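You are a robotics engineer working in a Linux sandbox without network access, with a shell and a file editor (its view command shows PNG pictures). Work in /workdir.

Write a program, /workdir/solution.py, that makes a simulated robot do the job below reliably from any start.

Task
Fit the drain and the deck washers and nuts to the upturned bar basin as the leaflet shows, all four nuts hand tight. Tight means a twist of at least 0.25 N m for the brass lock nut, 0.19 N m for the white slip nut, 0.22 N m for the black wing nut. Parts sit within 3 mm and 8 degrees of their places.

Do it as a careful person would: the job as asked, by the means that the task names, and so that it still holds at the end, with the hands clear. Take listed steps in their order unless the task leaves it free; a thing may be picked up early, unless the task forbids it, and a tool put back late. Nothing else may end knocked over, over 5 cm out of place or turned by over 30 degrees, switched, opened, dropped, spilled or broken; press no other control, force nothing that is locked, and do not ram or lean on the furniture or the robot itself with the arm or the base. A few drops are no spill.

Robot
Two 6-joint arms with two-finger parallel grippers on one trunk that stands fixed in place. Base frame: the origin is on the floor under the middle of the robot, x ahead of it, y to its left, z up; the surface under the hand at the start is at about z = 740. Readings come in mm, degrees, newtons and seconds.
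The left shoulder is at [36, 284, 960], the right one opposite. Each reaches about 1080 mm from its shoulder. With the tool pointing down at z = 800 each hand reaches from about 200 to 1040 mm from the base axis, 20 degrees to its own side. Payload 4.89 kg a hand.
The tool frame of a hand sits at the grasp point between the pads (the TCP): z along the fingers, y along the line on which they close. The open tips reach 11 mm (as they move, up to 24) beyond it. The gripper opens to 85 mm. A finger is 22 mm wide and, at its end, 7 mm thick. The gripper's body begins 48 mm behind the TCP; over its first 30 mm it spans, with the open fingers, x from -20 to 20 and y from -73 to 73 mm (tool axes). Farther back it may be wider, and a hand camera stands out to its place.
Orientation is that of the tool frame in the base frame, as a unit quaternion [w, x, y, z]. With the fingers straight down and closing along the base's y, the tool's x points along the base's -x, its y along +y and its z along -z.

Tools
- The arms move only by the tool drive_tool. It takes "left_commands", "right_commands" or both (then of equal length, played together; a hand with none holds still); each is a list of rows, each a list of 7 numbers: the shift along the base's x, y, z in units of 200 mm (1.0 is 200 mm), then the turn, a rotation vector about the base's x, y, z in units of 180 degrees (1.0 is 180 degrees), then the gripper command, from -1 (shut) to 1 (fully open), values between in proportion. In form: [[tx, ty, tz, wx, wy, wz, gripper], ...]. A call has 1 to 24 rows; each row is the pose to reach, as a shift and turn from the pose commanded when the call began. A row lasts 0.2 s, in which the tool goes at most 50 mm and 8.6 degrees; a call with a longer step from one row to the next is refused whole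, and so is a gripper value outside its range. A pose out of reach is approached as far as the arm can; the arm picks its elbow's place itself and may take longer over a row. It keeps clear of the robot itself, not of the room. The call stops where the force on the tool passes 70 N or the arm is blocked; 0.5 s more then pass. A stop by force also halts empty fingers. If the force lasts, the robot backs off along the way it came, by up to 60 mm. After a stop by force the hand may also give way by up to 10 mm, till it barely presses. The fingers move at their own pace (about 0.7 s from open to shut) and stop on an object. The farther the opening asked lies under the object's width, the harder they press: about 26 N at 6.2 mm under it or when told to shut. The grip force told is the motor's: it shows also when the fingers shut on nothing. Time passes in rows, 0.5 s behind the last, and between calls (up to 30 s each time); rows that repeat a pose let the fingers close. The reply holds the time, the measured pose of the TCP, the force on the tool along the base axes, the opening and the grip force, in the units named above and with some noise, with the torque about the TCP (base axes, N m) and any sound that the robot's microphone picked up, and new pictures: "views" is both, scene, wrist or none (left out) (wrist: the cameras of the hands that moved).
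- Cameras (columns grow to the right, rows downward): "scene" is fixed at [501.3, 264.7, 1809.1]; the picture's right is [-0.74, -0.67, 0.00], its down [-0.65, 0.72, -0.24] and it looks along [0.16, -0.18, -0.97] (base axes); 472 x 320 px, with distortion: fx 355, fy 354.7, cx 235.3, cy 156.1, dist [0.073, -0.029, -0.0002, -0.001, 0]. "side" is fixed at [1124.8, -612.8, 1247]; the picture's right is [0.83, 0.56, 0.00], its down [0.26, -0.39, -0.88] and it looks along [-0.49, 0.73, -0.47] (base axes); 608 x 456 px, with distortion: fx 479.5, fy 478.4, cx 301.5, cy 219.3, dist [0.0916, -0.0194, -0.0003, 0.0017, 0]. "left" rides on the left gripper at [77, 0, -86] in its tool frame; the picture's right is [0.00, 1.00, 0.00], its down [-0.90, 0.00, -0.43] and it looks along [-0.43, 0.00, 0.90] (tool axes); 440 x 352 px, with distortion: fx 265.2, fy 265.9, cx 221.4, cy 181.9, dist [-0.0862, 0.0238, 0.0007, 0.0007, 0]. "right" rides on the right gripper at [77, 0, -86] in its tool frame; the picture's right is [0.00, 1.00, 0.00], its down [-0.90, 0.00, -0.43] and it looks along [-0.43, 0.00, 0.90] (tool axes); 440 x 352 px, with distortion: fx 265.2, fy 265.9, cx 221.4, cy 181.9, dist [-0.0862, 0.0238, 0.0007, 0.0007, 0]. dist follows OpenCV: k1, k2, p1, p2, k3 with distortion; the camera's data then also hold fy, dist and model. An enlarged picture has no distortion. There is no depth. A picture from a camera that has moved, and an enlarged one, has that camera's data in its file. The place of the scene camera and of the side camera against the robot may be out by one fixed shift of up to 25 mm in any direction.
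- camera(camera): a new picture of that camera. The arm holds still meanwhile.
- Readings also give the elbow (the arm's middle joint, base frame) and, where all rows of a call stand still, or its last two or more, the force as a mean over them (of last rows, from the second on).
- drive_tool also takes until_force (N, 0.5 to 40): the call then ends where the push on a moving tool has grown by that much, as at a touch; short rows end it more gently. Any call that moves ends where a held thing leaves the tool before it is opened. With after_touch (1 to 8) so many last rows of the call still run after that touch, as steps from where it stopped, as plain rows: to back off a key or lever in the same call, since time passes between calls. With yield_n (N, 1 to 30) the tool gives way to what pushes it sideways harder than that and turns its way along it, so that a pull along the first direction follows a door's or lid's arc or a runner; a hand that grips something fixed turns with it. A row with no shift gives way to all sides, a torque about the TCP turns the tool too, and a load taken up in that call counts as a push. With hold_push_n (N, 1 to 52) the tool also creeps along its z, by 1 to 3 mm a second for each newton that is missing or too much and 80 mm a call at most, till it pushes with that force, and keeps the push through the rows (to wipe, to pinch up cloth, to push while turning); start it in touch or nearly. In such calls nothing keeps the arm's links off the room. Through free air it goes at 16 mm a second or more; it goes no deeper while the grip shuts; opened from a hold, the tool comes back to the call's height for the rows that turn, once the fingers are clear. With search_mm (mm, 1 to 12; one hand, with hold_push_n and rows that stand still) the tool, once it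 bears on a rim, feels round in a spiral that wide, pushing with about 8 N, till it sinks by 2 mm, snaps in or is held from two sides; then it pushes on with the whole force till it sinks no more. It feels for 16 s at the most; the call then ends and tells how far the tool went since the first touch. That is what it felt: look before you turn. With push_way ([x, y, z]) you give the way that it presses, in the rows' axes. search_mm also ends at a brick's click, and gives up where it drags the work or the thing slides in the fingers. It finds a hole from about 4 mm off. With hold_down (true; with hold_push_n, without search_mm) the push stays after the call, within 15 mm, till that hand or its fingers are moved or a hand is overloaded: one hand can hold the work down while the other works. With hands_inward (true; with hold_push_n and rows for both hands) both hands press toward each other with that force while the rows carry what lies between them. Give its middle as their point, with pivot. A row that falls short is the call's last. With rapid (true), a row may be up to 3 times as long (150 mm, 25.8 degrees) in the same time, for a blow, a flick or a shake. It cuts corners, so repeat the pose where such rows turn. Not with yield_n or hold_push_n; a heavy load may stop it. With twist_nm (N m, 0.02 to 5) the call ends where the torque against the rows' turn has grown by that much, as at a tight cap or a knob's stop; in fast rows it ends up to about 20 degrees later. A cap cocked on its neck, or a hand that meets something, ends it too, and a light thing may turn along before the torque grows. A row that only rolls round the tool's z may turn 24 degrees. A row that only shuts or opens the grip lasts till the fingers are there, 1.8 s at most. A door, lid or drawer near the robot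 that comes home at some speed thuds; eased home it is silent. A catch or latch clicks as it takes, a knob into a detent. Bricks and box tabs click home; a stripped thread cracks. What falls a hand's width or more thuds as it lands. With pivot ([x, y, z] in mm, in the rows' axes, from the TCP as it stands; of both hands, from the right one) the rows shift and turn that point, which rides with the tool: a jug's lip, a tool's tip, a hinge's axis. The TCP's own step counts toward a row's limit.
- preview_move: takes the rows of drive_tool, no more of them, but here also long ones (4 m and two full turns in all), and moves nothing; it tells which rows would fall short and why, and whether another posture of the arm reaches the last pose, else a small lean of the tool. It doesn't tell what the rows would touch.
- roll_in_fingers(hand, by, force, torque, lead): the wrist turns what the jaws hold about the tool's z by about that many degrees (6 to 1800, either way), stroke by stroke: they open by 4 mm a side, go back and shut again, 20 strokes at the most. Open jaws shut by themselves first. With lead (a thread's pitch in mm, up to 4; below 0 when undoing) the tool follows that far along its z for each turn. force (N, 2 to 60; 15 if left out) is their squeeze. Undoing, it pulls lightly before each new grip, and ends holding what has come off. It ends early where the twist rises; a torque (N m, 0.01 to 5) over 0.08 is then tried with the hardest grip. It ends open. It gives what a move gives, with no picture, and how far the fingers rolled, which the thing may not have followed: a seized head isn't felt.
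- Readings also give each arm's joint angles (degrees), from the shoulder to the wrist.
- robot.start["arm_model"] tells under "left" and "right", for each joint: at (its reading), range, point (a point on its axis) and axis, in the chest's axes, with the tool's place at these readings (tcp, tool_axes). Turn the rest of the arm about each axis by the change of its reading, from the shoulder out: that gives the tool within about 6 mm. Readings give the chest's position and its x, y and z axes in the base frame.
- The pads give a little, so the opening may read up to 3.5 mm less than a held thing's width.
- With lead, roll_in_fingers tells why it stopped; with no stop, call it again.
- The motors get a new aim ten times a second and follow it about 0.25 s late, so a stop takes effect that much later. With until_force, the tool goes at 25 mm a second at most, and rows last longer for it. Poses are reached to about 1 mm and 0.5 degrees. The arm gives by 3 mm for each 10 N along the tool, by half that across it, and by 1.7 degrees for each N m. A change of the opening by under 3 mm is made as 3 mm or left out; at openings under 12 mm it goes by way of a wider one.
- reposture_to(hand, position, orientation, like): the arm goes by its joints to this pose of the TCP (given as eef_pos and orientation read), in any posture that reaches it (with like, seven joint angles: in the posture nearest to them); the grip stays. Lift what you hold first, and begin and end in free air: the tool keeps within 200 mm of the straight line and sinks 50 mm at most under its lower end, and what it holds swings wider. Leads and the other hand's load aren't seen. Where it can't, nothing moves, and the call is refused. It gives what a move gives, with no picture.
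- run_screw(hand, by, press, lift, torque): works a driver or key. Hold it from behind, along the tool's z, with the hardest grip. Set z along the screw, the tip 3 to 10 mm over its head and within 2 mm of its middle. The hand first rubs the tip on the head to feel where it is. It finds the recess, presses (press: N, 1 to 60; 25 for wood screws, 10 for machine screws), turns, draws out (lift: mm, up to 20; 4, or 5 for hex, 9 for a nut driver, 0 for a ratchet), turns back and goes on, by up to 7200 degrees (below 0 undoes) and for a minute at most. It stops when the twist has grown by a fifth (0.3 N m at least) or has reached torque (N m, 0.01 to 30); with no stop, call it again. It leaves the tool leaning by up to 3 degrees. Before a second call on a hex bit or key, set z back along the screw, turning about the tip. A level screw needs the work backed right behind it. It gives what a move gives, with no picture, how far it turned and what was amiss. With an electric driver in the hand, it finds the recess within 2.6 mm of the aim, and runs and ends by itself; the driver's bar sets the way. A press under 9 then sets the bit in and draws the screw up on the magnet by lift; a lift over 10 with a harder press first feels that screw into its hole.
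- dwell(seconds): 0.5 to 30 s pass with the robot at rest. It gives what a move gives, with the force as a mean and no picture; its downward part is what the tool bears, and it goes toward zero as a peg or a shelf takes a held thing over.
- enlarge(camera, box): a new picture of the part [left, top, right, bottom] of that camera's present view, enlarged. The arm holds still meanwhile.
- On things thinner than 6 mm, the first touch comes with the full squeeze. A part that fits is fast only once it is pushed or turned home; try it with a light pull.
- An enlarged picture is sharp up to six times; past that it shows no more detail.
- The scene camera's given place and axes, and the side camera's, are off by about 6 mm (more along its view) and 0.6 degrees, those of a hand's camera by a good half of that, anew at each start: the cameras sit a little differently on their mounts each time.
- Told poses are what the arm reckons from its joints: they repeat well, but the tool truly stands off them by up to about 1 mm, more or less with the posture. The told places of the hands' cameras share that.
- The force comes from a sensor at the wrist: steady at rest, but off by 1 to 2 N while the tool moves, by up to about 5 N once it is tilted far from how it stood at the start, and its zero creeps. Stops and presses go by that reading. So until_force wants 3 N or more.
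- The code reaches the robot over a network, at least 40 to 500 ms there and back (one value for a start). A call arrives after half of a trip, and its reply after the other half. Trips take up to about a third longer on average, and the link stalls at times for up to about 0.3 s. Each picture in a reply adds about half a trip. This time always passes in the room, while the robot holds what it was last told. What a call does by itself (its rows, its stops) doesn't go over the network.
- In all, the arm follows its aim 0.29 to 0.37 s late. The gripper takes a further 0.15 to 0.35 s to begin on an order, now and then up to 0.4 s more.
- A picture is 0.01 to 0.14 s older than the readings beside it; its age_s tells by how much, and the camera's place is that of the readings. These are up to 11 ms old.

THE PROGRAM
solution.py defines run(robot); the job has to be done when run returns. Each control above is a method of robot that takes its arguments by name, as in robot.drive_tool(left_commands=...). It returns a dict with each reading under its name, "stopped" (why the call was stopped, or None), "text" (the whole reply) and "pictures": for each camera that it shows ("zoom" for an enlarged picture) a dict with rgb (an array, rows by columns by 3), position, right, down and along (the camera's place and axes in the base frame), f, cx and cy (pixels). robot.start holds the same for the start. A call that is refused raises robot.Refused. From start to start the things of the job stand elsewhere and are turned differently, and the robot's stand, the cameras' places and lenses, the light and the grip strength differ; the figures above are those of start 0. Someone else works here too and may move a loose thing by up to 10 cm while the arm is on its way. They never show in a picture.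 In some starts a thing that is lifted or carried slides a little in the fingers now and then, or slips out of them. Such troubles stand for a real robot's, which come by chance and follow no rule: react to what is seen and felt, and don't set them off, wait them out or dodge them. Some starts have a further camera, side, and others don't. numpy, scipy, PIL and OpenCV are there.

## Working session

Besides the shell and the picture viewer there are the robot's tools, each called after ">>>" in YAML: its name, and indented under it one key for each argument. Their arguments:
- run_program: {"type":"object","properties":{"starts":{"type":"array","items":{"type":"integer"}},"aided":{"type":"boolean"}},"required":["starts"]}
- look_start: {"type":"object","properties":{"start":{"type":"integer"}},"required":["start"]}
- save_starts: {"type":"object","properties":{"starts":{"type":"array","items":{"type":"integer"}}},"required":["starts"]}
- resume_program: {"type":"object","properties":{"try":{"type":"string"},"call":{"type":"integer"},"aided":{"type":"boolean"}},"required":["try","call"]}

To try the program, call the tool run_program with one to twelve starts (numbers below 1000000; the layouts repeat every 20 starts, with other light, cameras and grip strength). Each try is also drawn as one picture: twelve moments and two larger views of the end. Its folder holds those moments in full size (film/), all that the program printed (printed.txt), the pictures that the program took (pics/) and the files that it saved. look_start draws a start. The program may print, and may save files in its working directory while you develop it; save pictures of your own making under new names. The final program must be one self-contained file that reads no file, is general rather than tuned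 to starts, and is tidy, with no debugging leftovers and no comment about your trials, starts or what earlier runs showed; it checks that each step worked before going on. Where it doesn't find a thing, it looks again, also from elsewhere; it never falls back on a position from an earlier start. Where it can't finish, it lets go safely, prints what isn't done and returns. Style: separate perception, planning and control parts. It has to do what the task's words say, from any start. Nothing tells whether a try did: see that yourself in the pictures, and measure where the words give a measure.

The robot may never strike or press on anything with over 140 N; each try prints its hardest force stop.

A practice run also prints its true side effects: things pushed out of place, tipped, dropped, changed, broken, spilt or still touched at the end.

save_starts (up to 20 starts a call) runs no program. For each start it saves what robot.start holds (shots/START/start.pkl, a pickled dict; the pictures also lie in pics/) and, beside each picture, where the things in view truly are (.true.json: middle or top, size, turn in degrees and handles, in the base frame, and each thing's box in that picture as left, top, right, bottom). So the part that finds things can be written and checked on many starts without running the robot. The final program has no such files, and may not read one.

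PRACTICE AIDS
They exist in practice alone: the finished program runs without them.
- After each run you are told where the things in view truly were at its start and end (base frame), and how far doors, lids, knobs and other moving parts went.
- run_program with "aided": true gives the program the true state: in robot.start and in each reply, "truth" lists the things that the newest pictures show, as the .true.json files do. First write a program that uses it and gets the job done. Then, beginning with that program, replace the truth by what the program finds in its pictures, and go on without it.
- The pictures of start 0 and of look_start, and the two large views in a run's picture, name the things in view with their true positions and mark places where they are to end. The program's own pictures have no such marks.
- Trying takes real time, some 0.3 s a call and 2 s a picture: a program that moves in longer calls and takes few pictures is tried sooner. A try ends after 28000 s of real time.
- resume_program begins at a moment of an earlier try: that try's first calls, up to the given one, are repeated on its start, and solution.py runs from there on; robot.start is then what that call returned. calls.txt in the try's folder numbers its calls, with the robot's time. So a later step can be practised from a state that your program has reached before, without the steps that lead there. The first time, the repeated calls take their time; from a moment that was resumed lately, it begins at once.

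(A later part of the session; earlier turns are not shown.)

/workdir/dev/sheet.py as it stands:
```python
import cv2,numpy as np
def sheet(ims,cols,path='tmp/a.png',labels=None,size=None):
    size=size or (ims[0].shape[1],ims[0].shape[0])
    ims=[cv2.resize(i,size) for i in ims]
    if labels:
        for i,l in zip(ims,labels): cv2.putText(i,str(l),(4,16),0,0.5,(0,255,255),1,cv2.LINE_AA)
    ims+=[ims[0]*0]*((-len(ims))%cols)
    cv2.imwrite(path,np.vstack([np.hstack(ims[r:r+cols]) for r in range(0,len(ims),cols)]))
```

>>> run_program:
  starts: [100,101,102,103,104,105,106,107,108,109]
  aided: true

```text
start 100: the program ran to its end; ended at 27 s after 23 calls; force stops 0; side effects: none; picture: runs/005_start100/film.png
truly, at the start (base frame, mm): upturned bar basin middle [651.0, 76.0, 822.0], turned 91.0 degrees; black drain gasket middle [600.0, 360.0, 754.0], turned -90.0 degrees; red friction ring middle [679.0, 364.0, 753.0], turned -90.0 degrees; white tailpiece washer middle [701.0, 281.0, 746.0], turned 177.0 degrees; chrome tailpiece middle [871.0, 110.0, 790.0], turned 54.0 degrees; steel deck washer middle [608.0, -130.0, 753.0], turned -90.0 degrees; steel deck washer middle [670.0, -132.0, 753.0], turned -86.0 degrees; brass lock nut middle [938.0, 401.0, 746.0], turned 95.0 degrees; white slip nut middle [759.0, -194.0, 748.0], turned -61.0 degrees; black wing nut middle [614.0, 460.0, 758.0], turned 126.0 degrees; black wing nut middle [848.0, -279.0, 758.0], turned -3.0 degrees
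truly, at the end (base frame, mm): upturned bar basin middle [651.0, 76.0, 822.0], turned 91.0 degrees; black drain gasket middle [600.0, 360.0, 754.0], turned -90.0 degrees; red friction ring middle [679.0, 364.0, 753.0], turned -90.0 degrees; white tailpiece washer middle [701.0, 281.0, 746.0], turned 177.0 degrees; chrome tailpiece middle [871.0, 110.0, 790.0], turned 54.0 degrees; steel deck washer middle [608.0, -130.0, 753.0], turned -90.0 degrees; steel deck washer middle [670.0, -132.0, 753.0], turned -86.0 degrees; brass lock nut middle [938.0, 401.0, 746.0], turned 95.0 degrees; white slip nut middle [759.0, -194.0, 748.0], turned -61.0 degrees; black wing nut middle [614.0, 460.0, 758.0], turned 126.0 degrees; black wing nut middle [848.0, -279.0, 758.0], turned -3.0 degrees
[-0.5  0.  -0.2] [ 0.6 -0.5 -0.1] [-0.2  0.  -0.2] [-0.2  0.  -0.2] [-0.2  0.  -0.2] 0.8193207059797487

start 101: the program ran to its end; ended at 28 s after 23 calls; force stops 0; side effects: none; picture: runs/005_start101/film.png
truly, at the start (base frame, mm): upturned bar basin middle [730.0, 91.0, 822.0], turned -94.0 degrees; black drain gasket middle [600.0, 360.0, 754.0], turned -90.0 degrees; red friction ring middle [698.0, 357.0, 753.0], turned -88.0 degrees; white tailpiece washer middle [518.0, 303.0, 746.0], turned 131.0 degrees; chrome tailpiece middle [610.0, -204.0, 790.0], turned 140.0 degrees; steel deck washer middle [608.0, -130.0, 753.0], turned -90.0 degrees; steel deck washer middle [676.0, -130.0, 753.0], turned -90.0 degrees; brass lock nut middle [779.0, 513.0, 746.0], turned 179.0 degrees; white slip nut middle [633.0, -337.0, 748.0], turned -139.0 degrees; black wing nut middle [620.0, 506.0, 758.0], turned 54.0 degrees; black wing nut middle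 [748.0, -233.0, 758.0], turned -131.0 degrees
truly, at the end (base frame, mm): upturned bar basin middle [730.0, 91.0, 822.0], turned -94.0 degrees; black drain gasket middle [600.0, 360.0, 754.0], turned -90.0 degrees; red friction ring middle [698.0, 357.0, 753.0], turned -88.0 degrees; white tailpiece washer middle [518.0, 303.0, 746.0], turned 131.0 degrees; chrome tailpiece middle [610.0, -204.0, 790.0], turned 140.0 degrees; steel deck washer middle [608.0, -130.0, 753.0], turned -90.0 degrees; steel deck washer middle [676.0, -130.0, 753.0], turned -90.0 degrees; brass lock nut middle [779.0, 513.0, 746.0], turned 179.0 degrees; white slip nut middle [633.0, -337.0, 748.0], turned -139.0 degrees; black wing nut middle [620.0, 506.0, 758.0], turned 54.0 degrees; black wing nut middle [748.0, -233.0, 758.0], turned -131.0 degrees
[-0.1  0.6  0.6] [-0.1 -0.4  0.6] [ 0.1  0.6 -0.5] [-0.1 -0.5 -0.7] [-0.1 -0.5 -0.7] 1.0

start 102: the program ran to its end; ended at 28 s after 23 calls; force stops 0; side effects: none; picture: runs/005_start102/film.png
truly, at the start (base frame, mm): upturned bar basin middle [811.0, -80.0, 822.0], turned -91.0 degrees; black drain gasket middle [650.0, 210.0, 754.0], turned -90.0 degrees; red friction ring middle [749.0, 206.0, 753.0], turned -93.0 degrees; white tailpiece washer middle [781.0, 159.0, 746.0], turned -63.0 degrees; chrome tailpiece middle [850.0, -309.0, 790.0], turned -1.0 degrees; steel deck washer middle [658.0, -280.0, 753.0], turned -90.0 degrees; steel deck washer middle [726.0, -280.0, 753.0], turned -90.0 degrees; brass lock nut middle [652.0, 392.0, 746.0], turned 81.0 degrees; white slip nut middle [650.0, -390.0, 748.0], turned -28.0 degrees; black wing nut middle [579.0, 170.0, 758.0], turned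 94.0 degrees; black wing nut middle [920.0, -422.0, 758.0], turned -33.0 degrees
truly, at the end (base frame, mm): upturned bar basin middle [811.0, -80.0, 822.0], turned -91.0 degrees; black drain gasket middle [650.0, 210.0, 754.0], turned -90.0 degrees; red friction ring middle [749.0, 206.0, 753.0], turned -93.0 degrees; white tailpiece washer middle [781.0, 159.0, 746.0], turned -63.0 degrees; chrome tailpiece middle [850.0, -309.0, 790.0], turned -1.0 degrees; steel deck washer middle [658.0, -280.0, 753.0], turned -90.0 degrees; steel deck washer middle [726.0, -280.0, 753.0], turned -90.0 degrees; brass lock nut middle [652.0, 392.0, 746.0], turned 81.0 degrees; white slip nut middle [650.0, -390.0, 748.0], turned -28.0 degrees; black wing nut middle [579.0, 170.0, 758.0], turned 94.0 degrees; black wing nut middle [920.0, -422.0, 758.0], turned -33.0 degrees
[0.4 0.4 0.1] [0.5 0.3 0. ] [-0.5 -0.2  0. ] [-0.5 -0.1 -0.1] [-0.5 -0.1 -0.1] 1.1999999999999886

start 103: the program ran to its end; ended at 27 s after 23 calls; force stops 0; side effects: none; picture: runs/005_start103/film.png
truly, at the start (base frame, mm): upturned bar basin middle [718.0, 96.0, 822.0], turned 98.0 degrees; black drain gasket middle [600.0, 360.0, 754.0], turned -90.0 degrees; red friction ring middle [690.0, 360.0, 753.0], turned -90.0 degrees; white tailpiece washer middle [707.0, 479.0, 754.0], turned -107.0 degrees; chrome tailpiece middle [645.0, -323.0, 790.0], turned -93.0 degrees; steel deck washer middle [608.0, -130.0, 753.0], turned -90.0 degrees; steel deck washer middle [676.0, -130.0, 753.0], turned -90.0 degrees; brass lock nut middle [738.0, 498.0, 746.0], turned 69.0 degrees; white slip nut middle [723.0, -210.0, 748.0], turned -66.0 degrees; black wing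 nut middle [856.0, 351.0, 758.0], turned 167.0 degrees; black wing nut middle [897.0, -234.0, 758.0], turned 120.0 degrees
truly, at the end (base frame, mm): upturned bar basin middle [718.0, 96.0, 822.0], turned 98.0 degrees; black drain gasket middle [600.0, 360.0, 754.0], turned -90.0 degrees; red friction ring middle [690.0, 360.0, 753.0], turned -90.0 degrees; white tailpiece washer middle [707.0, 479.0, 754.0], turned -107.0 degrees; chrome tailpiece middle [645.0, -323.0, 790.0], turned -93.0 degrees; steel deck washer middle [608.0, -130.0, 753.0], turned -90.0 degrees; steel deck washer middle [676.0, -130.0, 753.0], turned -90.0 degrees; brass lock nut middle [738.0, 498.0, 746.0], turned 69.0 degrees; white slip nut middle [723.0, -210.0, 748.0], turned -66.0 degrees; black wing nut middle [856.0, 351.0, 758.0], turned 167.0 degrees; black wing nut middle [897.0, -234.0, 758.0], turned 120.0 degrees
[-0.6 -0.1 -0.4] [-0.1  0.7  0.2] [ 0.3 -0.9  0.5] [ 0.1  0.8 -0.9] [ 0.   0.8 -0.9] 0.8999999999999773

start 104: the program ran to its end; ended at 29 s after 23 calls; force stops 0; side effects: none; picture: runs/005_start104/film.png
truly, at the start (base frame, mm): upturned bar basin middle [775.0, 68.0, 822.0], turned -81.0 degrees; black drain gasket middle [645.0, 307.0, 754.0], turned -88.0 degrees; red friction ring middle [740.0, 310.0, 753.0], turned -90.0 degrees; white tailpiece washer middle [557.0, 351.0, 746.0], turned -112.0 degrees; chrome tailpiece middle [848.0, -267.0, 790.0], turned 3.0 degrees; steel deck washer middle [658.0, -180.0, 753.0], turned -90.0 degrees; steel deck washer middle [726.0, -180.0, 753.0], turned -90.0 degrees; brass lock nut middle [755.0, 442.0, 746.0], turned -142.0 degrees; white slip nut middle [775.0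, -328.0, 748.0], turned 75.0 degrees; black wing nut middle [853.0, 442.0, 758.0], turned 31.0 degrees; black wing nut middle [864.0, -196.0, 758.0], turned -104.0 degrees
truly, at the end (base frame, mm): upturned bar basin middle [775.0, 68.0, 822.0], turned -81.0 degrees; black drain gasket middle [645.0, 307.0, 754.0], turned -88.0 degrees; red friction ring middle [740.0, 310.0, 753.0], turned -90.0 degrees; white tailpiece washer middle [557.0, 351.0, 746.0], turned -112.0 degrees; chrome tailpiece middle [848.0, -267.0, 790.0], turned 3.0 degrees; steel deck washer middle [658.0, -180.0, 753.0], turned -90.0 degrees; steel deck washer middle [726.0, -180.0, 753.0], turned -90.0 degrees; brass lock nut middle [755.0, 442.0, 746.0], turned -142.0 degrees; white slip nut middle [775.0, -328.0, 748.0], turned 75.0 degrees; black wing nut middle [853.0, 442.0, 758.0], turned 31.0 degrees; black wing nut middle [864.0, -196.0, 758.0], turned -104.0 degrees
[0.5 0.4 0.4] [-0.5  0.   0. ] [-0.5  0.  -0.1] [ 1.1 -0.1 -0.2] [ 1.1 -0.1 -0.2] 0.6405325550242651

start 105: the program ran to its end; ended at 30 s after 23 calls; force stops 0; side effects: none; picture: runs/005_start105/film.png
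truly, at the start (base frame, mm): upturned bar basin middle [788.0, -61.0, 822.0], turned -91.0 degrees; black drain gasket middle [641.0, 215.0, 754.0], turned -89.0 degrees; red friction ring middle [736.0, 210.0, 753.0], turned -95.0 degrees; white tailpiece washer middle [562.0, 59.0, 746.0], turned -98.0 degrees; chrome tailpiece middle [560.0, -282.0, 790.0], turned -164.0 degrees; steel deck washer middle [658.0, -280.0, 753.0], turned -90.0 degrees; steel deck washer middle [729.0, -276.0, 753.0], turned -91.0 degrees; brass lock nut middle [709.0, 294.0, 746.0], turned -102.0 degrees; white slip nut middle [678.0, -513.0, 748.0], turned -92.0 degrees; black wing nut middle [900.0, 161.0, 758.0], turned -158.0 degrees; black wing nut middle [809.0, -458.0, 758.0], turned 80.0 degrees
truly, at the end (base frame, mm): upturned bar basin middle [788.0, -61.0, 822.0], turned -91.0 degrees; black drain gasket middle [641.0, 215.0, 754.0], turned -89.0 degrees; red friction ring middle [736.0, 210.0, 753.0], turned -95.0 degrees; white tailpiece washer middle [562.0, 59.0, 746.0], turned -98.0 degrees; chrome tailpiece middle [560.0, -282.0, 790.0], turned -164.0 degrees; steel deck washer middle [658.0, -280.0, 753.0], turned -90.0 degrees; steel deck washer middle [729.0, -276.0, 753.0], turned -91.0 degrees; brass lock nut middle [709.0, 294.0, 746.0], turned -102.0 degrees; white slip nut middle [678.0, -513.0, 748.0], turned -92.0 degrees; black wing nut middle [900.0, 161.0, 758.0], turned -158.0 degrees; black wing nut middle [809.0, -458.0, 758.0], turned 80.0 degrees
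[0.5 0.1 0.3] [-0.4 -0.2 -0.9] [0.4 0.2 0.2] [-0.5 -0.2  0.2] [-0.5 -0.2  0.2] 0.9558016623209369

start 106: the program ran to its end; ended at 30 s after 23 calls; force stops 0; side effects: none; picture: runs/005_start106/film.png
truly, at the start (base frame, mm): upturned bar basin middle [673.0, -61.0, 822.0], turned -95.0 degrees; black drain gasket middle [600.0, 210.0, 754.0], turned -90.0 degrees; red friction ring middle [697.0, 211.0, 753.0], turned -92.0 degrees; white tailpiece washer middle [811.0, 371.0, 746.0], turned 70.0 degrees; chrome tailpiece middle [559.0, -367.0, 790.0], turned 172.0 degrees; steel deck washer middle [608.0, -280.0, 753.0], turned -90.0 degrees; steel deck washer middle [671.0, -284.0, 753.0], turned -92.0 degrees; brass lock nut middle [892.0, 351.0, 746.0], turned -133.0 degrees; white slip nut middle [777.0, -513.0, 748.0], turned 76.0 degrees; black wing nut middle [836.0, 154.0, 758.0], turned -79.0 degrees; black wing nut middle [812.0, -374.0, 758.0], turned 52.0 degrees
truly, at the end (base frame, mm): upturned bar basin middle [673.0, -61.0, 822.0], turned -95.0 degrees; black drain gasket middle [600.0, 210.0, 754.0], turned -90.0 degrees; red friction ring middle [697.0, 211.0, 753.0], turned -92.0 degrees; white tailpiece washer middle [811.0, 371.0, 746.0], turned 70.0 degrees; chrome tailpiece middle [559.0, -367.0, 790.0], turned 172.0 degrees; steel deck washer middle [608.0, -280.0, 753.0], turned -90.0 degrees; steel deck washer middle [671.0, -284.0, 753.0], turned -92.0 degrees; brass lock nut middle [892.0, 351.0, 746.0], turned -133.0 degrees; white slip nut middle [777.0, -513.0, 748.0], turned 76.0 degrees; black wing nut middle [836.0, 154.0, 758.0], turned -79.0 degrees; black wing nut middle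 [812.0, -374.0, 758.0], turned 52.0 degrees
[ 0.  -0.4  0.6] [ 0.1 -0.1 -0.6] [ 0.1 -0.1  0.1] [ 0.1 -0.1  0.1] [ 0.1 -0.1  0.1] 1.0558016623209596

start 107: the program ran to its end; ended at 27 s after 23 calls; force stops 0; side effects: none; picture: runs/005_start107/film.png
truly, at the start (base frame, mm): upturned bar basin middle [695.0, 160.0, 822.0], turned -90.0 degrees; black drain gasket middle [600.0, 410.0, 754.0], turned -90.0 degrees; red friction ring middle [690.0, 410.0, 753.0], turned -90.0 degrees; white tailpiece washer middle [547.0, 405.0, 753.0], turned -76.0 degrees; chrome tailpiece middle [813.0, -256.0, 790.0], turned 61.0 degrees; steel deck washer middle [608.0, -80.0, 753.0], turned -90.0 degrees; steel deck washer middle [671.0, -79.0, 753.0], turned -95.0 degrees; brass lock nut middle [720.0, 534.0, 746.0], turned 102.0 degrees; white slip nut middle [911.0, -108.0, 748.0], turned 68.0 degrees; black wing nut middle [751.0, 357.0, 758.0], turned 84.0 degrees; black wing nut middle [790.0, -78.0, 758.0], turned 147.0 degrees
truly, at the end (base frame, mm): upturned bar basin middle [695.0, 160.0, 822.0], turned -90.0 degrees; black drain gasket middle [600.0, 410.0, 754.0], turned -90.0 degrees; red friction ring middle [690.0, 410.0, 753.0], turned -90.0 degrees; white tailpiece washer middle [547.0, 405.0, 753.0], turned -76.0 degrees; chrome tailpiece middle [813.0, -256.0, 790.0], turned 61.0 degrees; steel deck washer middle [608.0, -80.0, 753.0], turned -90.0 degrees; steel deck washer middle [671.0, -79.0, 753.0], turned -95.0 degrees; brass lock nut middle [720.0, 534.0, 746.0], turned 102.0 degrees; white slip nut middle [911.0, -108.0, 748.0], turned 68.0 degrees; black wing nut middle [751.0, 357.0, 758.0],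 turned 84.0 degrees; black wing nut middle [790.0, -78.0, 758.0], turned 147.0 degrees
[ 0.2 -0.2 -0.1] [ 0.3 -0.2 -0.1] [ 0.3 -0.2 -0.1] [-0.8  0.4  0.7] [-0.6  0.3  0.6] 1.0405325550241287

start 108: the program ran to its end; ended at 31 s after 23 calls; force stops 0; side effects: none; picture: runs/005_start108/film.png
truly, at the start (base frame, mm): upturned bar basin middle [709.0, 157.0, 822.0], turned 93.0 degrees; black drain gasket middle [637.0, 410.0, 754.0], turned -86.0 degrees; red friction ring middle [740.0, 410.0, 753.0], turned -90.0 degrees; white tailpiece washer middle [775.0, 445.0, 746.0], turned 176.0 degrees; chrome tailpiece middle [812.0, -65.0, 790.0], turned -80.0 degrees; steel deck washer middle [658.0, -80.0, 753.0], turned -90.0 degrees; steel deck washer middle [726.0, -80.0, 753.0], turned -90.0 degrees; brass lock nut middle [877.0, 483.0, 746.0], turned -141.0 degrees; white slip nut middle [912.0, -169.0, 748.0], turned -16.0 degrees; black wing nut middle [660.0, 526.0, 758.0], turned -124.0 degrees; black wing nut middle [582.0, -177.0, 758.0], turned -128.0 degrees
truly, at the end (base frame, mm): upturned bar basin middle [709.0, 157.0, 822.0], turned 93.0 degrees; black drain gasket middle [637.0, 410.0, 754.0], turned -86.0 degrees; red friction ring middle [740.0, 410.0, 753.0], turned -90.0 degrees; white tailpiece washer middle [775.0, 445.0, 746.0], turned 176.0 degrees; chrome tailpiece middle [812.0, -65.0, 790.0], turned -80.0 degrees; steel deck washer middle [658.0, -80.0, 753.0], turned -90.0 degrees; steel deck washer middle [726.0, -80.0, 753.0], turned -90.0 degrees; brass lock nut middle [877.0, 483.0, 746.0], turned -141.0 degrees; white slip nut middle [912.0, -169.0, 748.0], turned -16.0 degrees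; black wing nut middle [660.0, 526.0, 758.0], turned -124.0 degrees; black wing nut middle [582.0, -177.0, 758.0], turned -128.0 degrees
[0.6 0.7 0.5] [ 0.  -0.2  0.3] [ 0.1 -0.3 -0.7] [ 0.  -0.2  0.4] [ 0.  -0.2  0.4] 1.1999999999999886

start 109: the program ran to its end; ended at 29 s after 23 calls; force stops 0; side effects: none; picture: runs/005_start109/film.png
truly, at the start (base frame, mm): upturned bar basin middle [681.0, 90.0, 822.0], turned -175.0 degrees; black drain gasket middle [600.0, 360.0, 754.0], turned -90.0 degrees; red friction ring middle [740.0, 360.0, 753.0], turned -88.0 degrees; white tailpiece washer middle [528.0, 323.0, 746.0], turned -104.0 degrees; chrome tailpiece middle [848.0, -157.0, 790.0], turned 27.0 degrees; steel deck washer middle [611.0, -128.0, 753.0], turned -88.0 degrees; steel deck washer middle [676.0, -130.0, 753.0], turned -90.0 degrees; brass lock nut middle [659.0, 534.0, 746.0], turned 88.0 degrees; white slip nut middle [805.0, -293.0, 748.0], turned -48.0 degrees; black wing nut middle [804.0, 463.0, 758.0], turned -90.0 degrees; black wing nut middle [664.0, -254.0, 758.0], turned -10.0 degrees
truly, at the end (base frame, mm): upturned bar basin middle [681.0, 90.0, 822.0], turned -175.0 degrees; black drain gasket middle [600.0, 360.0, 754.0], turned -90.0 degrees; red friction ring middle [740.0, 360.0, 753.0], turned -88.0 degrees; white tailpiece washer middle [528.0, 323.0, 746.0], turned -104.0 degrees; chrome tailpiece middle [848.0, -157.0, 790.0], turned 27.0 degrees; steel deck washer middle [611.0, -128.0, 753.0], turned -88.0 degrees; steel deck washer middle [676.0, -130.0, 753.0], turned -90.0 degrees; brass lock nut middle [659.0, 534.0, 746.0], turned 88.0 degrees; white slip nut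 middle [805.0, -293.0, 748.0], turned -48.0 degrees; black wing nut middle [804.0, 463.0, 758.0], turned -90.0 degrees; black wing nut middle [664.0, -254.0, 758.0], turned -10.0 degrees
[-0.1  0.   0.2] [ 0.  -0.1  0.3] [-0.1 -0.1  0.3] [ 0.9  0.7 -0.4] [ 0.7  0.5 -0.3] 1.0405325550241287
```

```bash
cd /workdir; tail -qn1 runs/*_start10?/printed.txt
```

```text
[-0.5  0.  -0.2] [ 0.6 -0.5 -0.1] [-0.2  0.  -0.2] [-0.2  0.  -0.2] [-0.2  0.  -0.2] 0.8193207059797487
[-0.1  0.6  0.6] [-0.1 -0.4  0.6] [ 0.1  0.6 -0.5] [-0.1 -0.5 -0.7] [-0.1 -0.5 -0.7] 1.0
[0.4 0.4 0.1] [0.5 0.3 0. ] [-0.5 -0.2  0. ] [-0.5 -0.1 -0.1] [-0.5 -0.1 -0.1] 1.1999999999999886
[-0.6 -0.1 -0.4] [-0.1  0.7  0.2] [ 0.3 -0.9  0.5] [ 0.1  0.8 -0.9] [ 0.   0.8 -0.9] 0.8999999999999773
[0.5 0.4 0.4] [-0.5  0.   0. ] [-0.5  0.  -0.1] [ 1.1 -0.1 -0.2] [ 1.1 -0.1 -0.2] 0.6405325550242651
[0.5 0.1 0.3] [-0.4 -0.2 -0.9] [0.4 0.2 0.2] [-0.5 -0.2  0.2] [-0.5 -0.2  0.2] 0.9558016623209369
[ 0.  -0.4  0.6] [ 0.1 -0.1 -0.6] [ 0.1 -0.1  0.1] [ 0.1 -0.1  0.1] [ 0.1 -0.1  0.1] 1.0558016623209596
[ 0.2 -0.2 -0.1] [ 0.3 -0.2 -0.1] [ 0.3 -0.2 -0.1] [-0.8  0.4  0.7] [-0.6  0.3  0.6] 1.0405325550241287
[0.6 0.7 0.5] [ 0.  -0.2  0.3] [ 0.1 -0.3 -0.7] [ 0.  -0.2  0.4] [ 0.  -0.2  0.4] 1.1999999999999886
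[-0.1  0.   0.2] [ 0.  -0.1  0.3] [-0.1 -0.1  0.3] [ 0.9  0.7 -0.4] [ 0.7  0.5 -0.3] 1.0405325550241287
```

```bash
cd /workdir/dev; python3 -c "
from sheet import *
import pickle,glob
ims=[];lab=[]
for s in (100,103,107,108):
    P,T=pickle.load(open(f'runs/005_start{s}/pics.pkl','rb'))
    for k in (0,1,2,3,5,6,7)[:6] if s!=107 else (0,2,3,5,6,7):
        ims.append(np.ascontiguousarray(P[k][2]['rgb'][:,:,::-1])); lab.append(f'{s} {k}')
sheet(ims,6,labels=lab,size=(330,264))
"
```

```text
(no output)
```

View /workdir/tmp/a.png

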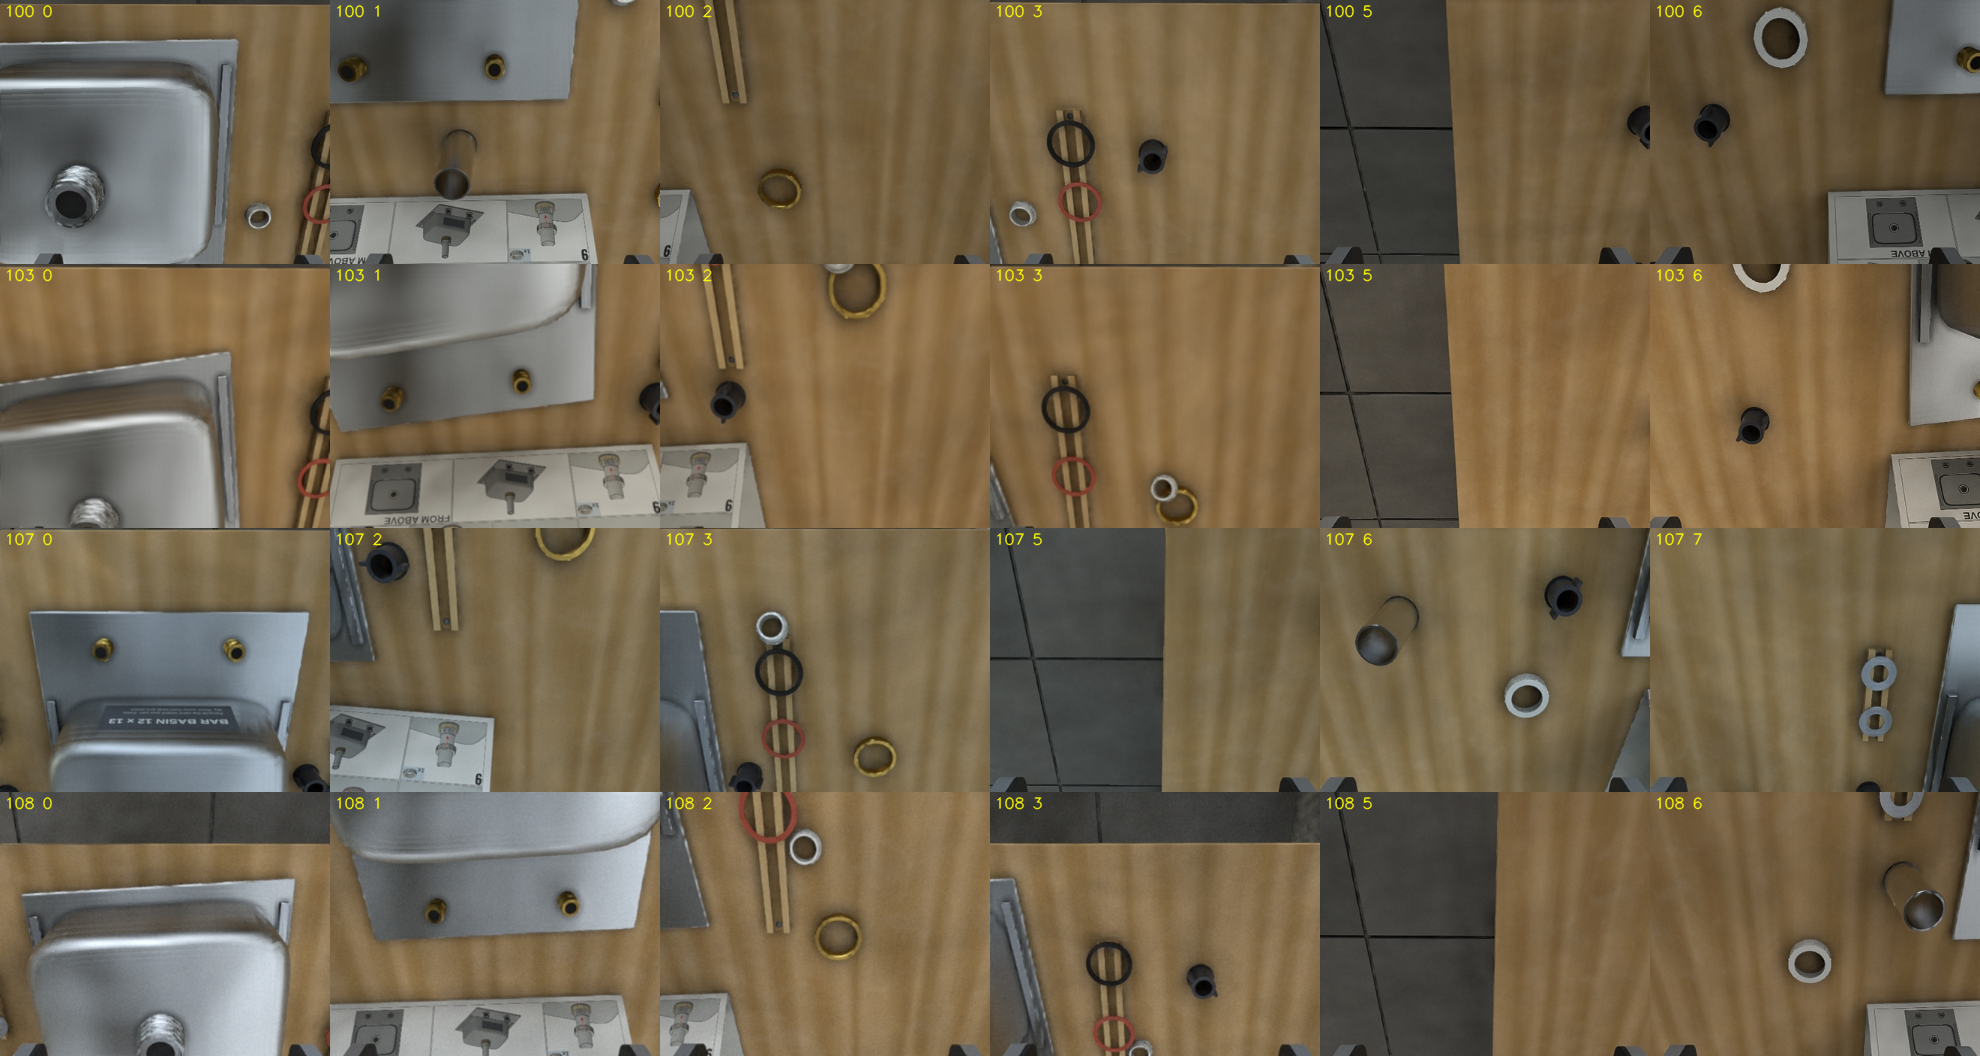

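>>> run_program:
  starts: [110,111,112,113,114,115,116,117,118,119]
  aided: true

```text
start 110: the program ran to its end; ended at 30 s after 23 calls; force stops 0; side effects: none; picture: runs/006_start110/film.png
truly, at the start (base frame, mm): upturned bar basin middle [698.0, 76.0, 822.0], turned -84.0 degrees; black drain gasket middle [600.0, 310.0, 754.0], turned -90.0 degrees; red friction ring middle [686.0, 313.0, 753.0], turned -90.0 degrees; white tailpiece washer middle [615.0, 432.0, 746.0], turned -89.0 degrees; chrome tailpiece middle [740.0, -198.0, 790.0], turned 152.0 degrees; steel deck washer middle [615.0, -178.0, 753.0], turned -91.0 degrees; steel deck washer middle [676.0, -180.0, 753.0], turned -90.0 degrees; brass lock nut middle [636.0, 522.0, 746.0], turned -127.0 degrees; white slip nut middle [766.0, -327.0, 748.0], turned -23.0 degrees; black wing nut middle [834.0, 369.0, 758.0], turned 85.0 degrees; black wing nut middle [829.0, -207.0, 758.0], turned 110.0 degrees
truly, at the end (base frame, mm): upturned bar basin middle [698.0, 76.0, 822.0], turned -84.0 degrees; black drain gasket middle [600.0, 310.0, 754.0], turned -90.0 degrees; red friction ring middle [686.0, 313.0, 753.0], turned -90.0 degrees; white tailpiece washer middle [615.0, 432.0, 746.0], turned -89.0 degrees; chrome tailpiece middle [740.0, -198.0, 790.0], turned 152.0 degrees; steel deck washer middle [615.0, -178.0, 753.0], turned -91.0 degrees; steel deck washer middle [676.0, -180.0, 753.0], turned -90.0 degrees; brass lock nut middle [636.0, 522.0, 746.0], turned -127.0 degrees; white slip nut middle [766.0, -327.0, 748.0], turned -23.0 degrees; black wing nut middle [834.0, 369.0, 758.0], turned 85.0 degrees; black wing nut middle [829.0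, -207.0, 758.0], turned 110.0 degrees
[0.4 0.2 0.2] [0.5 0.1 0.2] [ 0.1 -0.4 -0.4] [-0.8 -0.1 -0.5] [-0.8 -0.1 -0.6] 0.8558016623210278

start 111: the program ran to its end; ended at 33 s after 23 calls; force stops 0; side effects: none; picture: runs/006_start111/film.png
truly, at the start (base frame, mm): upturned bar basin middle [806.0, 82.0, 822.0], turned -87.0 degrees; black drain gasket middle [650.0, 310.0, 754.0], turned -90.0 degrees; red friction ring middle [740.0, 310.0, 753.0], turned -90.0 degrees; white tailpiece washer middle [648.0, 448.0, 746.0], turned -72.0 degrees; chrome tailpiece middle [665.0, -288.0, 790.0], turned 30.0 degrees; steel deck washer middle [653.0, -179.0, 753.0], turned -92.0 degrees; steel deck washer middle [726.0, -180.0, 753.0], turned -90.0 degrees; brass lock nut middle [752.0, 427.0, 746.0], turned 169.0 degrees; white slip nut middle [816.0, -179.0, 748.0], turned 21.0 degrees; black wing nut middle [672.0, 526.0, 758.0], turned -98.0 degrees; black wing nut middle [876.0, -337.0, 758.0], turned -131.0 degrees
truly, at the end (base frame, mm): upturned bar basin middle [806.0, 82.0, 822.0], turned -87.0 degrees; black drain gasket middle [650.0, 310.0, 754.0], turned -90.0 degrees; red friction ring middle [740.0, 310.0, 753.0], turned -90.0 degrees; white tailpiece washer middle [648.0, 448.0, 746.0], turned -72.0 degrees; chrome tailpiece middle [665.0, -288.0, 790.0], turned 30.0 degrees; steel deck washer middle [653.0, -179.0, 753.0], turned -92.0 degrees; steel deck washer middle [726.0, -180.0, 753.0], turned -90.0 degrees; brass lock nut middle [752.0, 427.0, 746.0], turned 169.0 degrees; white slip nut middle [816.0, -179.0, 748.0], turned 21.0 degrees; black wing nut middle [672.0, 526.0, 758.0], turned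 -98.0 degrees; black wing nut middle [876.0, -337.0, 758.0], turned -131.0 degrees
[ 0.2  0.2 -0.1] [ 0.3  0.2 -0.2] [ 0.3  0.2 -0.1] [-0.4 -0.5  0.8] [-0.4 -0.5  0.8] 0.9193207059797714

start 112: the program ran to its end; ended at 27 s after 23 calls; force stops 0; side effects: none; picture: runs/006_start112/film.png
truly, at the start (base frame, mm): upturned bar basin middle [705.0, 137.0, 822.0], turned -90.0 degrees; black drain gasket middle [600.0, 410.0, 754.0], turned -90.0 degrees; red friction ring middle [752.0, 413.0, 753.0], turned -93.0 degrees; white tailpiece washer middle [554.0, 398.0, 752.0], turned -69.0 degrees; chrome tailpiece middle [624.0, -250.0, 790.0], turned 48.0 degrees; steel deck washer middle [609.0, -84.0, 753.0], turned -89.0 degrees; steel deck washer middle [676.0, -80.0, 753.0], turned -90.0 degrees; brass lock nut middle [692.0, 496.0, 746.0], turned -14.0 degrees; white slip nut middle [883.0, -261.0, 748.0], turned 67.0 degrees; black wing nut middle [501.0, 490.0, 758.0], turned -28.0 degrees; black wing nut middle [842.0, -85.0, 758.0], turned 86.0 degrees
truly, at the end (base frame, mm): upturned bar basin middle [705.0, 137.0, 822.0], turned -90.0 degrees; black drain gasket middle [600.0, 410.0, 754.0], turned -90.0 degrees; red friction ring middle [752.0, 413.0, 753.0], turned -93.0 degrees; white tailpiece washer middle [554.0, 398.0, 752.0], turned -69.0 degrees; chrome tailpiece middle [624.0, -250.0, 790.0], turned 48.0 degrees; steel deck washer middle [609.0, -84.0, 753.0], turned -89.0 degrees; steel deck washer middle [676.0, -80.0, 753.0], turned -90.0 degrees; brass lock nut middle [692.0, 496.0, 746.0], turned -14.0 degrees; white slip nut middle [883.0, -261.0, 748.0], turned 67.0 degrees; black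 wing nut middle [501.0, 490.0, 758.0], turned -28.0 degrees; black wing nut middle [842.0, -85.0, 758.0], turned 86.0 degrees
[-0.3 -0.6  0.1] [-0.2 -0.4  0. ] [0.2 0.9 0.2] [-0.1 -0.2  0.1] [-0.1 -0.2  0.1] 0.8000000000000114

start 113: the program ran to its end; ended at 35 s after 23 calls; force stops 0; side effects: none; picture: runs/006_start113/film.png
truly, at the start (base frame, mm): upturned bar basin middle [653.0, 95.0, 822.0], turned -89.0 degrees; black drain gasket middle [600.0, 360.0, 754.0], turned -90.0 degrees; red friction ring middle [712.0, 362.0, 753.0], turned -93.0 degrees; white tailpiece washer middle [751.0, 541.0, 746.0], turned 57.0 degrees; chrome tailpiece middle [629.0, -230.0, 790.0], turned 92.0 degrees; steel deck washer middle [608.0, -130.0, 753.0], turned -90.0 degrees; steel deck washer middle [676.0, -130.0, 753.0], turned -90.0 degrees; brass lock nut middle [526.0, 495.0, 746.0], turned 164.0 degrees; white slip nut middle [802.0, -163.0, 748.0], turned -71.0 degrees; black wing nut middle [885.0, 363.0, 758.0], turned 153.0 degrees; black wing nut middle [732.0, -252.0, 758.0], turned 104.0 degrees
truly, at the end (base frame, mm): upturned bar basin middle [653.0, 95.0, 822.0], turned -89.0 degrees; black drain gasket middle [600.0, 360.0, 754.0], turned -90.0 degrees; red friction ring middle [712.0, 362.0, 753.0], turned -93.0 degrees; white tailpiece washer middle [751.0, 541.0, 746.0], turned 57.0 degrees; chrome tailpiece middle [629.0, -230.0, 790.0], turned 92.0 degrees; steel deck washer middle [608.0, -130.0, 753.0], turned -90.0 degrees; steel deck washer middle [676.0, -130.0, 753.0], turned -90.0 degrees; brass lock nut middle [526.0, 495.0, 746.0], turned 164.0 degrees; white slip nut middle [802.0,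 -163.0, 748.0], turned -71.0 degrees; black wing nut middle [885.0, 363.0, 758.0], turned 153.0 degrees; black wing nut middle [732.0, -252.0, 758.0], turned 104.0 degrees
[0.1 0.1 0.4] [0.1 0.1 0.4] [ 0.1  0.  -0.7] [0.1 0.  0.3] [0.1 0.  0.3] 1.1441983376789722

start 114: the program ran to its end; ended at 32 s after 23 calls; force stops 0; side effects: none; picture: runs/006_start114/film.png
truly, at the start (base frame, mm): upturned bar basin middle [805.0, -59.0, 822.0], turned -96.0 degrees; black drain gasket middle [647.0, 207.0, 754.0], turned -93.0 degrees; red friction ring middle [766.0, 210.0, 753.0], turned -97.0 degrees; white tailpiece washer middle [914.0, 199.0, 746.0], turned -12.0 degrees; chrome tailpiece middle [842.0, -372.0, 790.0], turned -20.0 degrees; steel deck washer middle [655.0, -275.0, 753.0], turned -90.0 degrees; steel deck washer middle [725.0, -277.0, 753.0], turned -90.0 degrees; brass lock nut middle [556.0, 198.0, 746.0], turned -12.0 degrees; white slip nut middle [796.0, -528.0, 748.0], turned -158.0 degrees; black wing nut middle [721.0, 421.0, 758.0], turned -21.0 degrees; black wing nut middle [883.0, -284.0, 758.0], turned -5.0 degrees
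truly, at the end (base frame, mm): upturned bar basin middle [805.0, -59.0, 822.0], turned -96.0 degrees; black drain gasket middle [647.0, 207.0, 754.0], turned -93.0 degrees; red friction ring middle [766.0, 210.0, 753.0], turned -97.0 degrees; white tailpiece washer middle [914.0, 199.0, 746.0], turned -12.0 degrees; chrome tailpiece middle [842.0, -372.0, 790.0], turned -20.0 degrees; steel deck washer middle [655.0, -275.0, 753.0], turned -90.0 degrees; steel deck washer middle [725.0, -277.0, 753.0], turned -90.0 degrees; brass lock nut middle [556.0, 198.0, 746.0], turned -12.0 degrees; white slip nut middle [796.0, -528.0, 748.0], turned -158.0 degrees; black wing nut middle [721.0, 421.0, 758.0], turned -21.0 degrees; black wing nut middle [883.0, -284.0, 758.0], turned -5.0 degrees
[-0.2 -0.3  0.2] [0.2 0.6 0.4] [-0.4 -0.1  0.5] [-0.3 -0.3 -0.5] [-0.3 -0.3 -0.5] 0.6999999999999886

start 115: the program ran to its end; ended at 26 s after 23 calls; force stops 0; side effects: none; picture: runs/006_start115/film.png
truly, at the start (base frame, mm): upturned bar basin middle [680.0, 102.0, 822.0], turned -90.0 degrees; black drain gasket middle [591.0, 362.0, 754.0], turned -86.0 degrees; red friction ring middle [668.0, 361.0, 753.0], turned -89.0 degrees; white tailpiece washer middle [497.0, 315.0, 746.0], turned -117.0 degrees; chrome tailpiece middle [872.0, -107.0, 790.0], turned 51.0 degrees; steel deck washer middle [608.0, -130.0, 753.0], turned -90.0 degrees; steel deck washer middle [676.0, -130.0, 753.0], turned -90.0 degrees; brass lock nut middle [536.0, 567.0, 746.0], turned 87.0 degrees; white slip nut middle [784.0, -266.0, 748.0], turned 15.0 degrees; black wing nut middle [867.0, 372.0, 758.0], turned -66.0 degrees; black wing nut middle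 [632.0, -268.0, 758.0], turned -119.0 degrees
truly, at the end (base frame, mm): upturned bar basin middle [680.0, 102.0, 822.0], turned -90.0 degrees; black drain gasket middle [591.0, 362.0, 754.0], turned -86.0 degrees; red friction ring middle [668.0, 361.0, 753.0], turned -89.0 degrees; white tailpiece washer middle [497.0, 315.0, 746.0], turned -117.0 degrees; chrome tailpiece middle [872.0, -107.0, 790.0], turned 51.0 degrees; steel deck washer middle [608.0, -130.0, 753.0], turned -90.0 degrees; steel deck washer middle [676.0, -130.0, 753.0], turned -90.0 degrees; brass lock nut middle [536.0, 567.0, 746.0], turned 87.0 degrees; white slip nut middle [784.0, -266.0, 748.0], turned 15.0 degrees; black wing nut middle [867.0, 372.0, 758.0], turned -66.0 degrees; black wing nut middle [632.0, -268.0, 758.0], turned -119.0 degrees
[ 0.5  0.  -0.3] [ 0.4  0.2 -0.4] [-0.6 -0.6  0.5] [-0.1  1.  -0.4] [-0.1  0.9 -0.4] 0.8558016623210278

start 116: the program ran to its end; ended at 31 s after 23 calls; force stops 0; side effects: none; picture: runs/006_start116/film.png
truly, at the start (base frame, mm): upturned bar basin middle [789.0, 72.0, 822.0], turned 173.0 degrees; black drain gasket middle [650.0, 310.0, 754.0], turned -90.0 degrees; red friction ring middle [740.0, 310.0, 753.0], turned -90.0 degrees; white tailpiece washer middle [819.0, 429.0, 746.0], turned 138.0 degrees; chrome tailpiece middle [613.0, -336.0, 790.0], turned -112.0 degrees; steel deck washer middle [658.0, -180.0, 753.0], turned -90.0 degrees; steel deck washer middle [726.0, -180.0, 753.0], turned -90.0 degrees; brass lock nut middle [980.0, 432.0, 746.0], turned -174.0 degrees; white slip nut middle [876.0, -168.0, 748.0], turned -36.0 degrees; black wing nut middle [729.0, 473.0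, 758.0], turned 82.0 degrees; black wing nut middle [825.0, -279.0, 758.0], turned -72.0 degrees
truly, at the end (base frame, mm): upturned bar basin middle [789.0, 72.0, 822.0], turned 173.0 degrees; black drain gasket middle [650.0, 310.0, 754.0], turned -90.0 degrees; red friction ring middle [740.0, 310.0, 753.0], turned -90.0 degrees; white tailpiece washer middle [819.0, 429.0, 746.0], turned 138.0 degrees; chrome tailpiece middle [613.0, -336.0, 790.0], turned -112.0 degrees; steel deck washer middle [658.0, -180.0, 753.0], turned -90.0 degrees; steel deck washer middle [726.0, -180.0, 753.0], turned -90.0 degrees; brass lock nut middle [980.0, 432.0, 746.0], turned -174.0 degrees; white slip nut middle [876.0, -168.0, 748.0], turned -36.0 degrees; black wing nut middle [729.0, 473.0, 758.0], turned 82.0 degrees; black wing nut middle [825.0, -279.0, 758.0], turned -72.0 degrees
[0.5 0.2 0. ] [0.6 0.2 0. ] [-0.3 -0.1 -0.2] [-0.3  0.  -0.3] [-0.2  0.  -0.2] 1.0558016623209596

start 117: the program ran to its end; ended at 30 s after 23 calls; force stops 0; side effects: none; picture: runs/006_start117/film.png
truly, at the start (base frame, mm): upturned bar basin middle [674.0, 43.0, 822.0], turned -86.0 degrees; black drain gasket middle [600.0, 310.0, 754.0], turned -90.0 degrees; red friction ring middle [697.0, 311.0, 753.0], turned -90.0 degrees; white tailpiece washer middle [915.0, 390.0, 746.0], turned -11.0 degrees; chrome tailpiece middle [626.0, -345.0, 790.0], turned 55.0 degrees; steel deck washer middle [608.0, -180.0, 753.0], turned -90.0 degrees; steel deck washer middle [676.0, -180.0, 753.0], turned -90.0 degrees; brass lock nut middle [681.0, 508.0, 746.0], turned 78.0 degrees; white slip nut middle [914.0, -246.0, 748.0], turned -147.0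 degrees; black wing nut middle [697.0, 431.0, 758.0], turned -52.0 degrees; black wing nut middle [502.0, -186.0, 758.0], turned 139.0 degrees
truly, at the end (base frame, mm): upturned bar basin middle [674.0, 43.0, 822.0], turned -86.0 degrees; black drain gasket middle [600.0, 310.0, 754.0], turned -90.0 degrees; red friction ring middle [697.0, 311.0, 753.0], turned -90.0 degrees; white tailpiece washer middle [915.0, 390.0, 746.0], turned -11.0 degrees; chrome tailpiece middle [626.0, -345.0, 790.0], turned 55.0 degrees; steel deck washer middle [608.0, -180.0, 753.0], turned -90.0 degrees; steel deck washer middle [676.0, -180.0, 753.0], turned -90.0 degrees; brass lock nut middle [681.0, 508.0, 746.0], turned 78.0 degrees; white slip nut middle [914.0, -246.0, 748.0], turned -147.0 degrees; black wing nut middle [697.0, 431.0, 758.0], turned -52.0 degrees; black wing nut middle [502.0, -186.0, 758.0], turned 139.0 degrees
[ 0.4  0.1 -0.3] [ 0.4  0.1 -0.2] [-0.4 -0.6 -0.2] [0.3 0.2 0.5] [0.3 0.3 0.6] 0.8405325550243106

start 118: the program ran to its end; ended at 27 s after 23 calls; force stops 0; side effects: none; picture: runs/006_start118/film.png
truly, at the start (base frame, mm): upturned bar basin middle [760.0, 123.0, 822.0], turned 170.0 degrees; black drain gasket middle [649.0, 361.0, 754.0], turned -89.0 degrees; red friction ring middle [756.0, 365.0, 753.0], turned -89.0 degrees; white tailpiece washer middle [779.0, 510.0, 746.0], turned -14.0 degrees; chrome tailpiece middle [571.0, -151.0, 790.0], turned 28.0 degrees; steel deck washer middle [658.0, -130.0, 753.0], turned -90.0 degrees; steel deck washer middle [726.0, -130.0, 753.0], turned -90.0 degrees; brass lock nut middle [646.0, 463.0, 746.0], turned -107.0 degrees; white slip nut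 middle [758.0, -229.0, 748.0], turned 9.0 degrees; black wing nut middle [595.0, 548.0, 758.0], turned 29.0 degrees; black wing nut middle [737.0, -330.0, 758.0], turned -114.0 degrees
truly, at the end (base frame, mm): upturned bar basin middle [760.0, 123.0, 822.0], turned 170.0 degrees; black drain gasket middle [649.0, 361.0, 754.0], turned -89.0 degrees; red friction ring middle [756.0, 365.0, 753.0], turned -89.0 degrees; white tailpiece washer middle [779.0, 510.0, 746.0], turned -14.0 degrees; chrome tailpiece middle [571.0, -151.0, 790.0], turned 28.0 degrees; steel deck washer middle [658.0, -130.0, 753.0], turned -90.0 degrees; steel deck washer middle [726.0, -130.0, 753.0], turned -90.0 degrees; brass lock nut middle [646.0, 463.0, 746.0], turned -107.0 degrees; white slip nut middle [758.0, -229.0, 748.0], turned 9.0 degrees; black wing nut middle [595.0, 548.0, 758.0], turned 29.0 degrees; black wing nut middle [737.0, -330.0, 758.0], turned -114.0 degrees
[ 0.5 -0.5  0.2] [-0.1  0.1  0.3] [-0.1  0.   0.3] [-0.1  0.1 -0.7] [-0.1  0.1 -0.6] 1.1441983376789722

start 119: the program ran to its end; ended at 28 s after 23 calls; force stops 0; side effects: none; picture: runs/006_start119/film.png
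truly, at the start (base frame, mm): upturned bar basin middle [742.0, 102.0, 822.0], turned -83.0 degrees; black drain gasket middle [650.0, 360.0, 754.0], turned -90.0 degrees; red friction ring middle [740.0, 360.0, 753.0], turned -90.0 degrees; white tailpiece washer middle [746.0, 345.0, 760.0], turned 133.0 degrees; chrome tailpiece middle [805.0, -154.0, 790.0], turned 71.0 degrees; steel deck washer middle [655.0, -126.0, 753.0], turned -94.0 degrees; steel deck washer middle [726.0, -130.0, 753.0], turned -90.0 degrees; brass lock nut middle [714.0, 468.0, 746.0], turned 94.0 degrees; white slip nut middle [882.0, -244.0, 748.0], turned -151.0 degrees; black wing nut middle [866.0, 461.0, 758.0], turned 154.0 degrees; black wing nut middle [560.0, -223.0, 758.0], turned -26.0 degrees
truly, at the end (base frame, mm): upturned bar basin middle [742.0, 102.0, 822.0], turned -83.0 degrees; black drain gasket middle [650.0, 360.0, 754.0], turned -90.0 degrees; red friction ring middle [740.0, 360.0, 753.0], turned -90.0 degrees; white tailpiece washer middle [746.0, 345.0, 760.0], turned 133.0 degrees; chrome tailpiece middle [805.0, -154.0, 790.0], turned 71.0 degrees; steel deck washer middle [655.0, -126.0, 753.0], turned -94.0 degrees; steel deck washer middle [726.0, -130.0, 753.0], turned -90.0 degrees; brass lock nut middle [714.0, 468.0, 746.0], turned 94.0 degrees; white slip nut middle [882.0, -244.0, 748.0], turned -151.0 degrees; black wing nut middle [866.0, 461.0, 758.0], turned 154.0 degrees; black wing nut middle [560.0, -223.0, 758.0], turned -26.0 degrees
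[-0.5 -0.5  0.4] [ 0.5  0.2 -0.1] [ 0.5  0.2 -0.1] [-0.8 -0.2 -0.1] [-0.8 -0.1 -0.2] 1.1999999999999886
```

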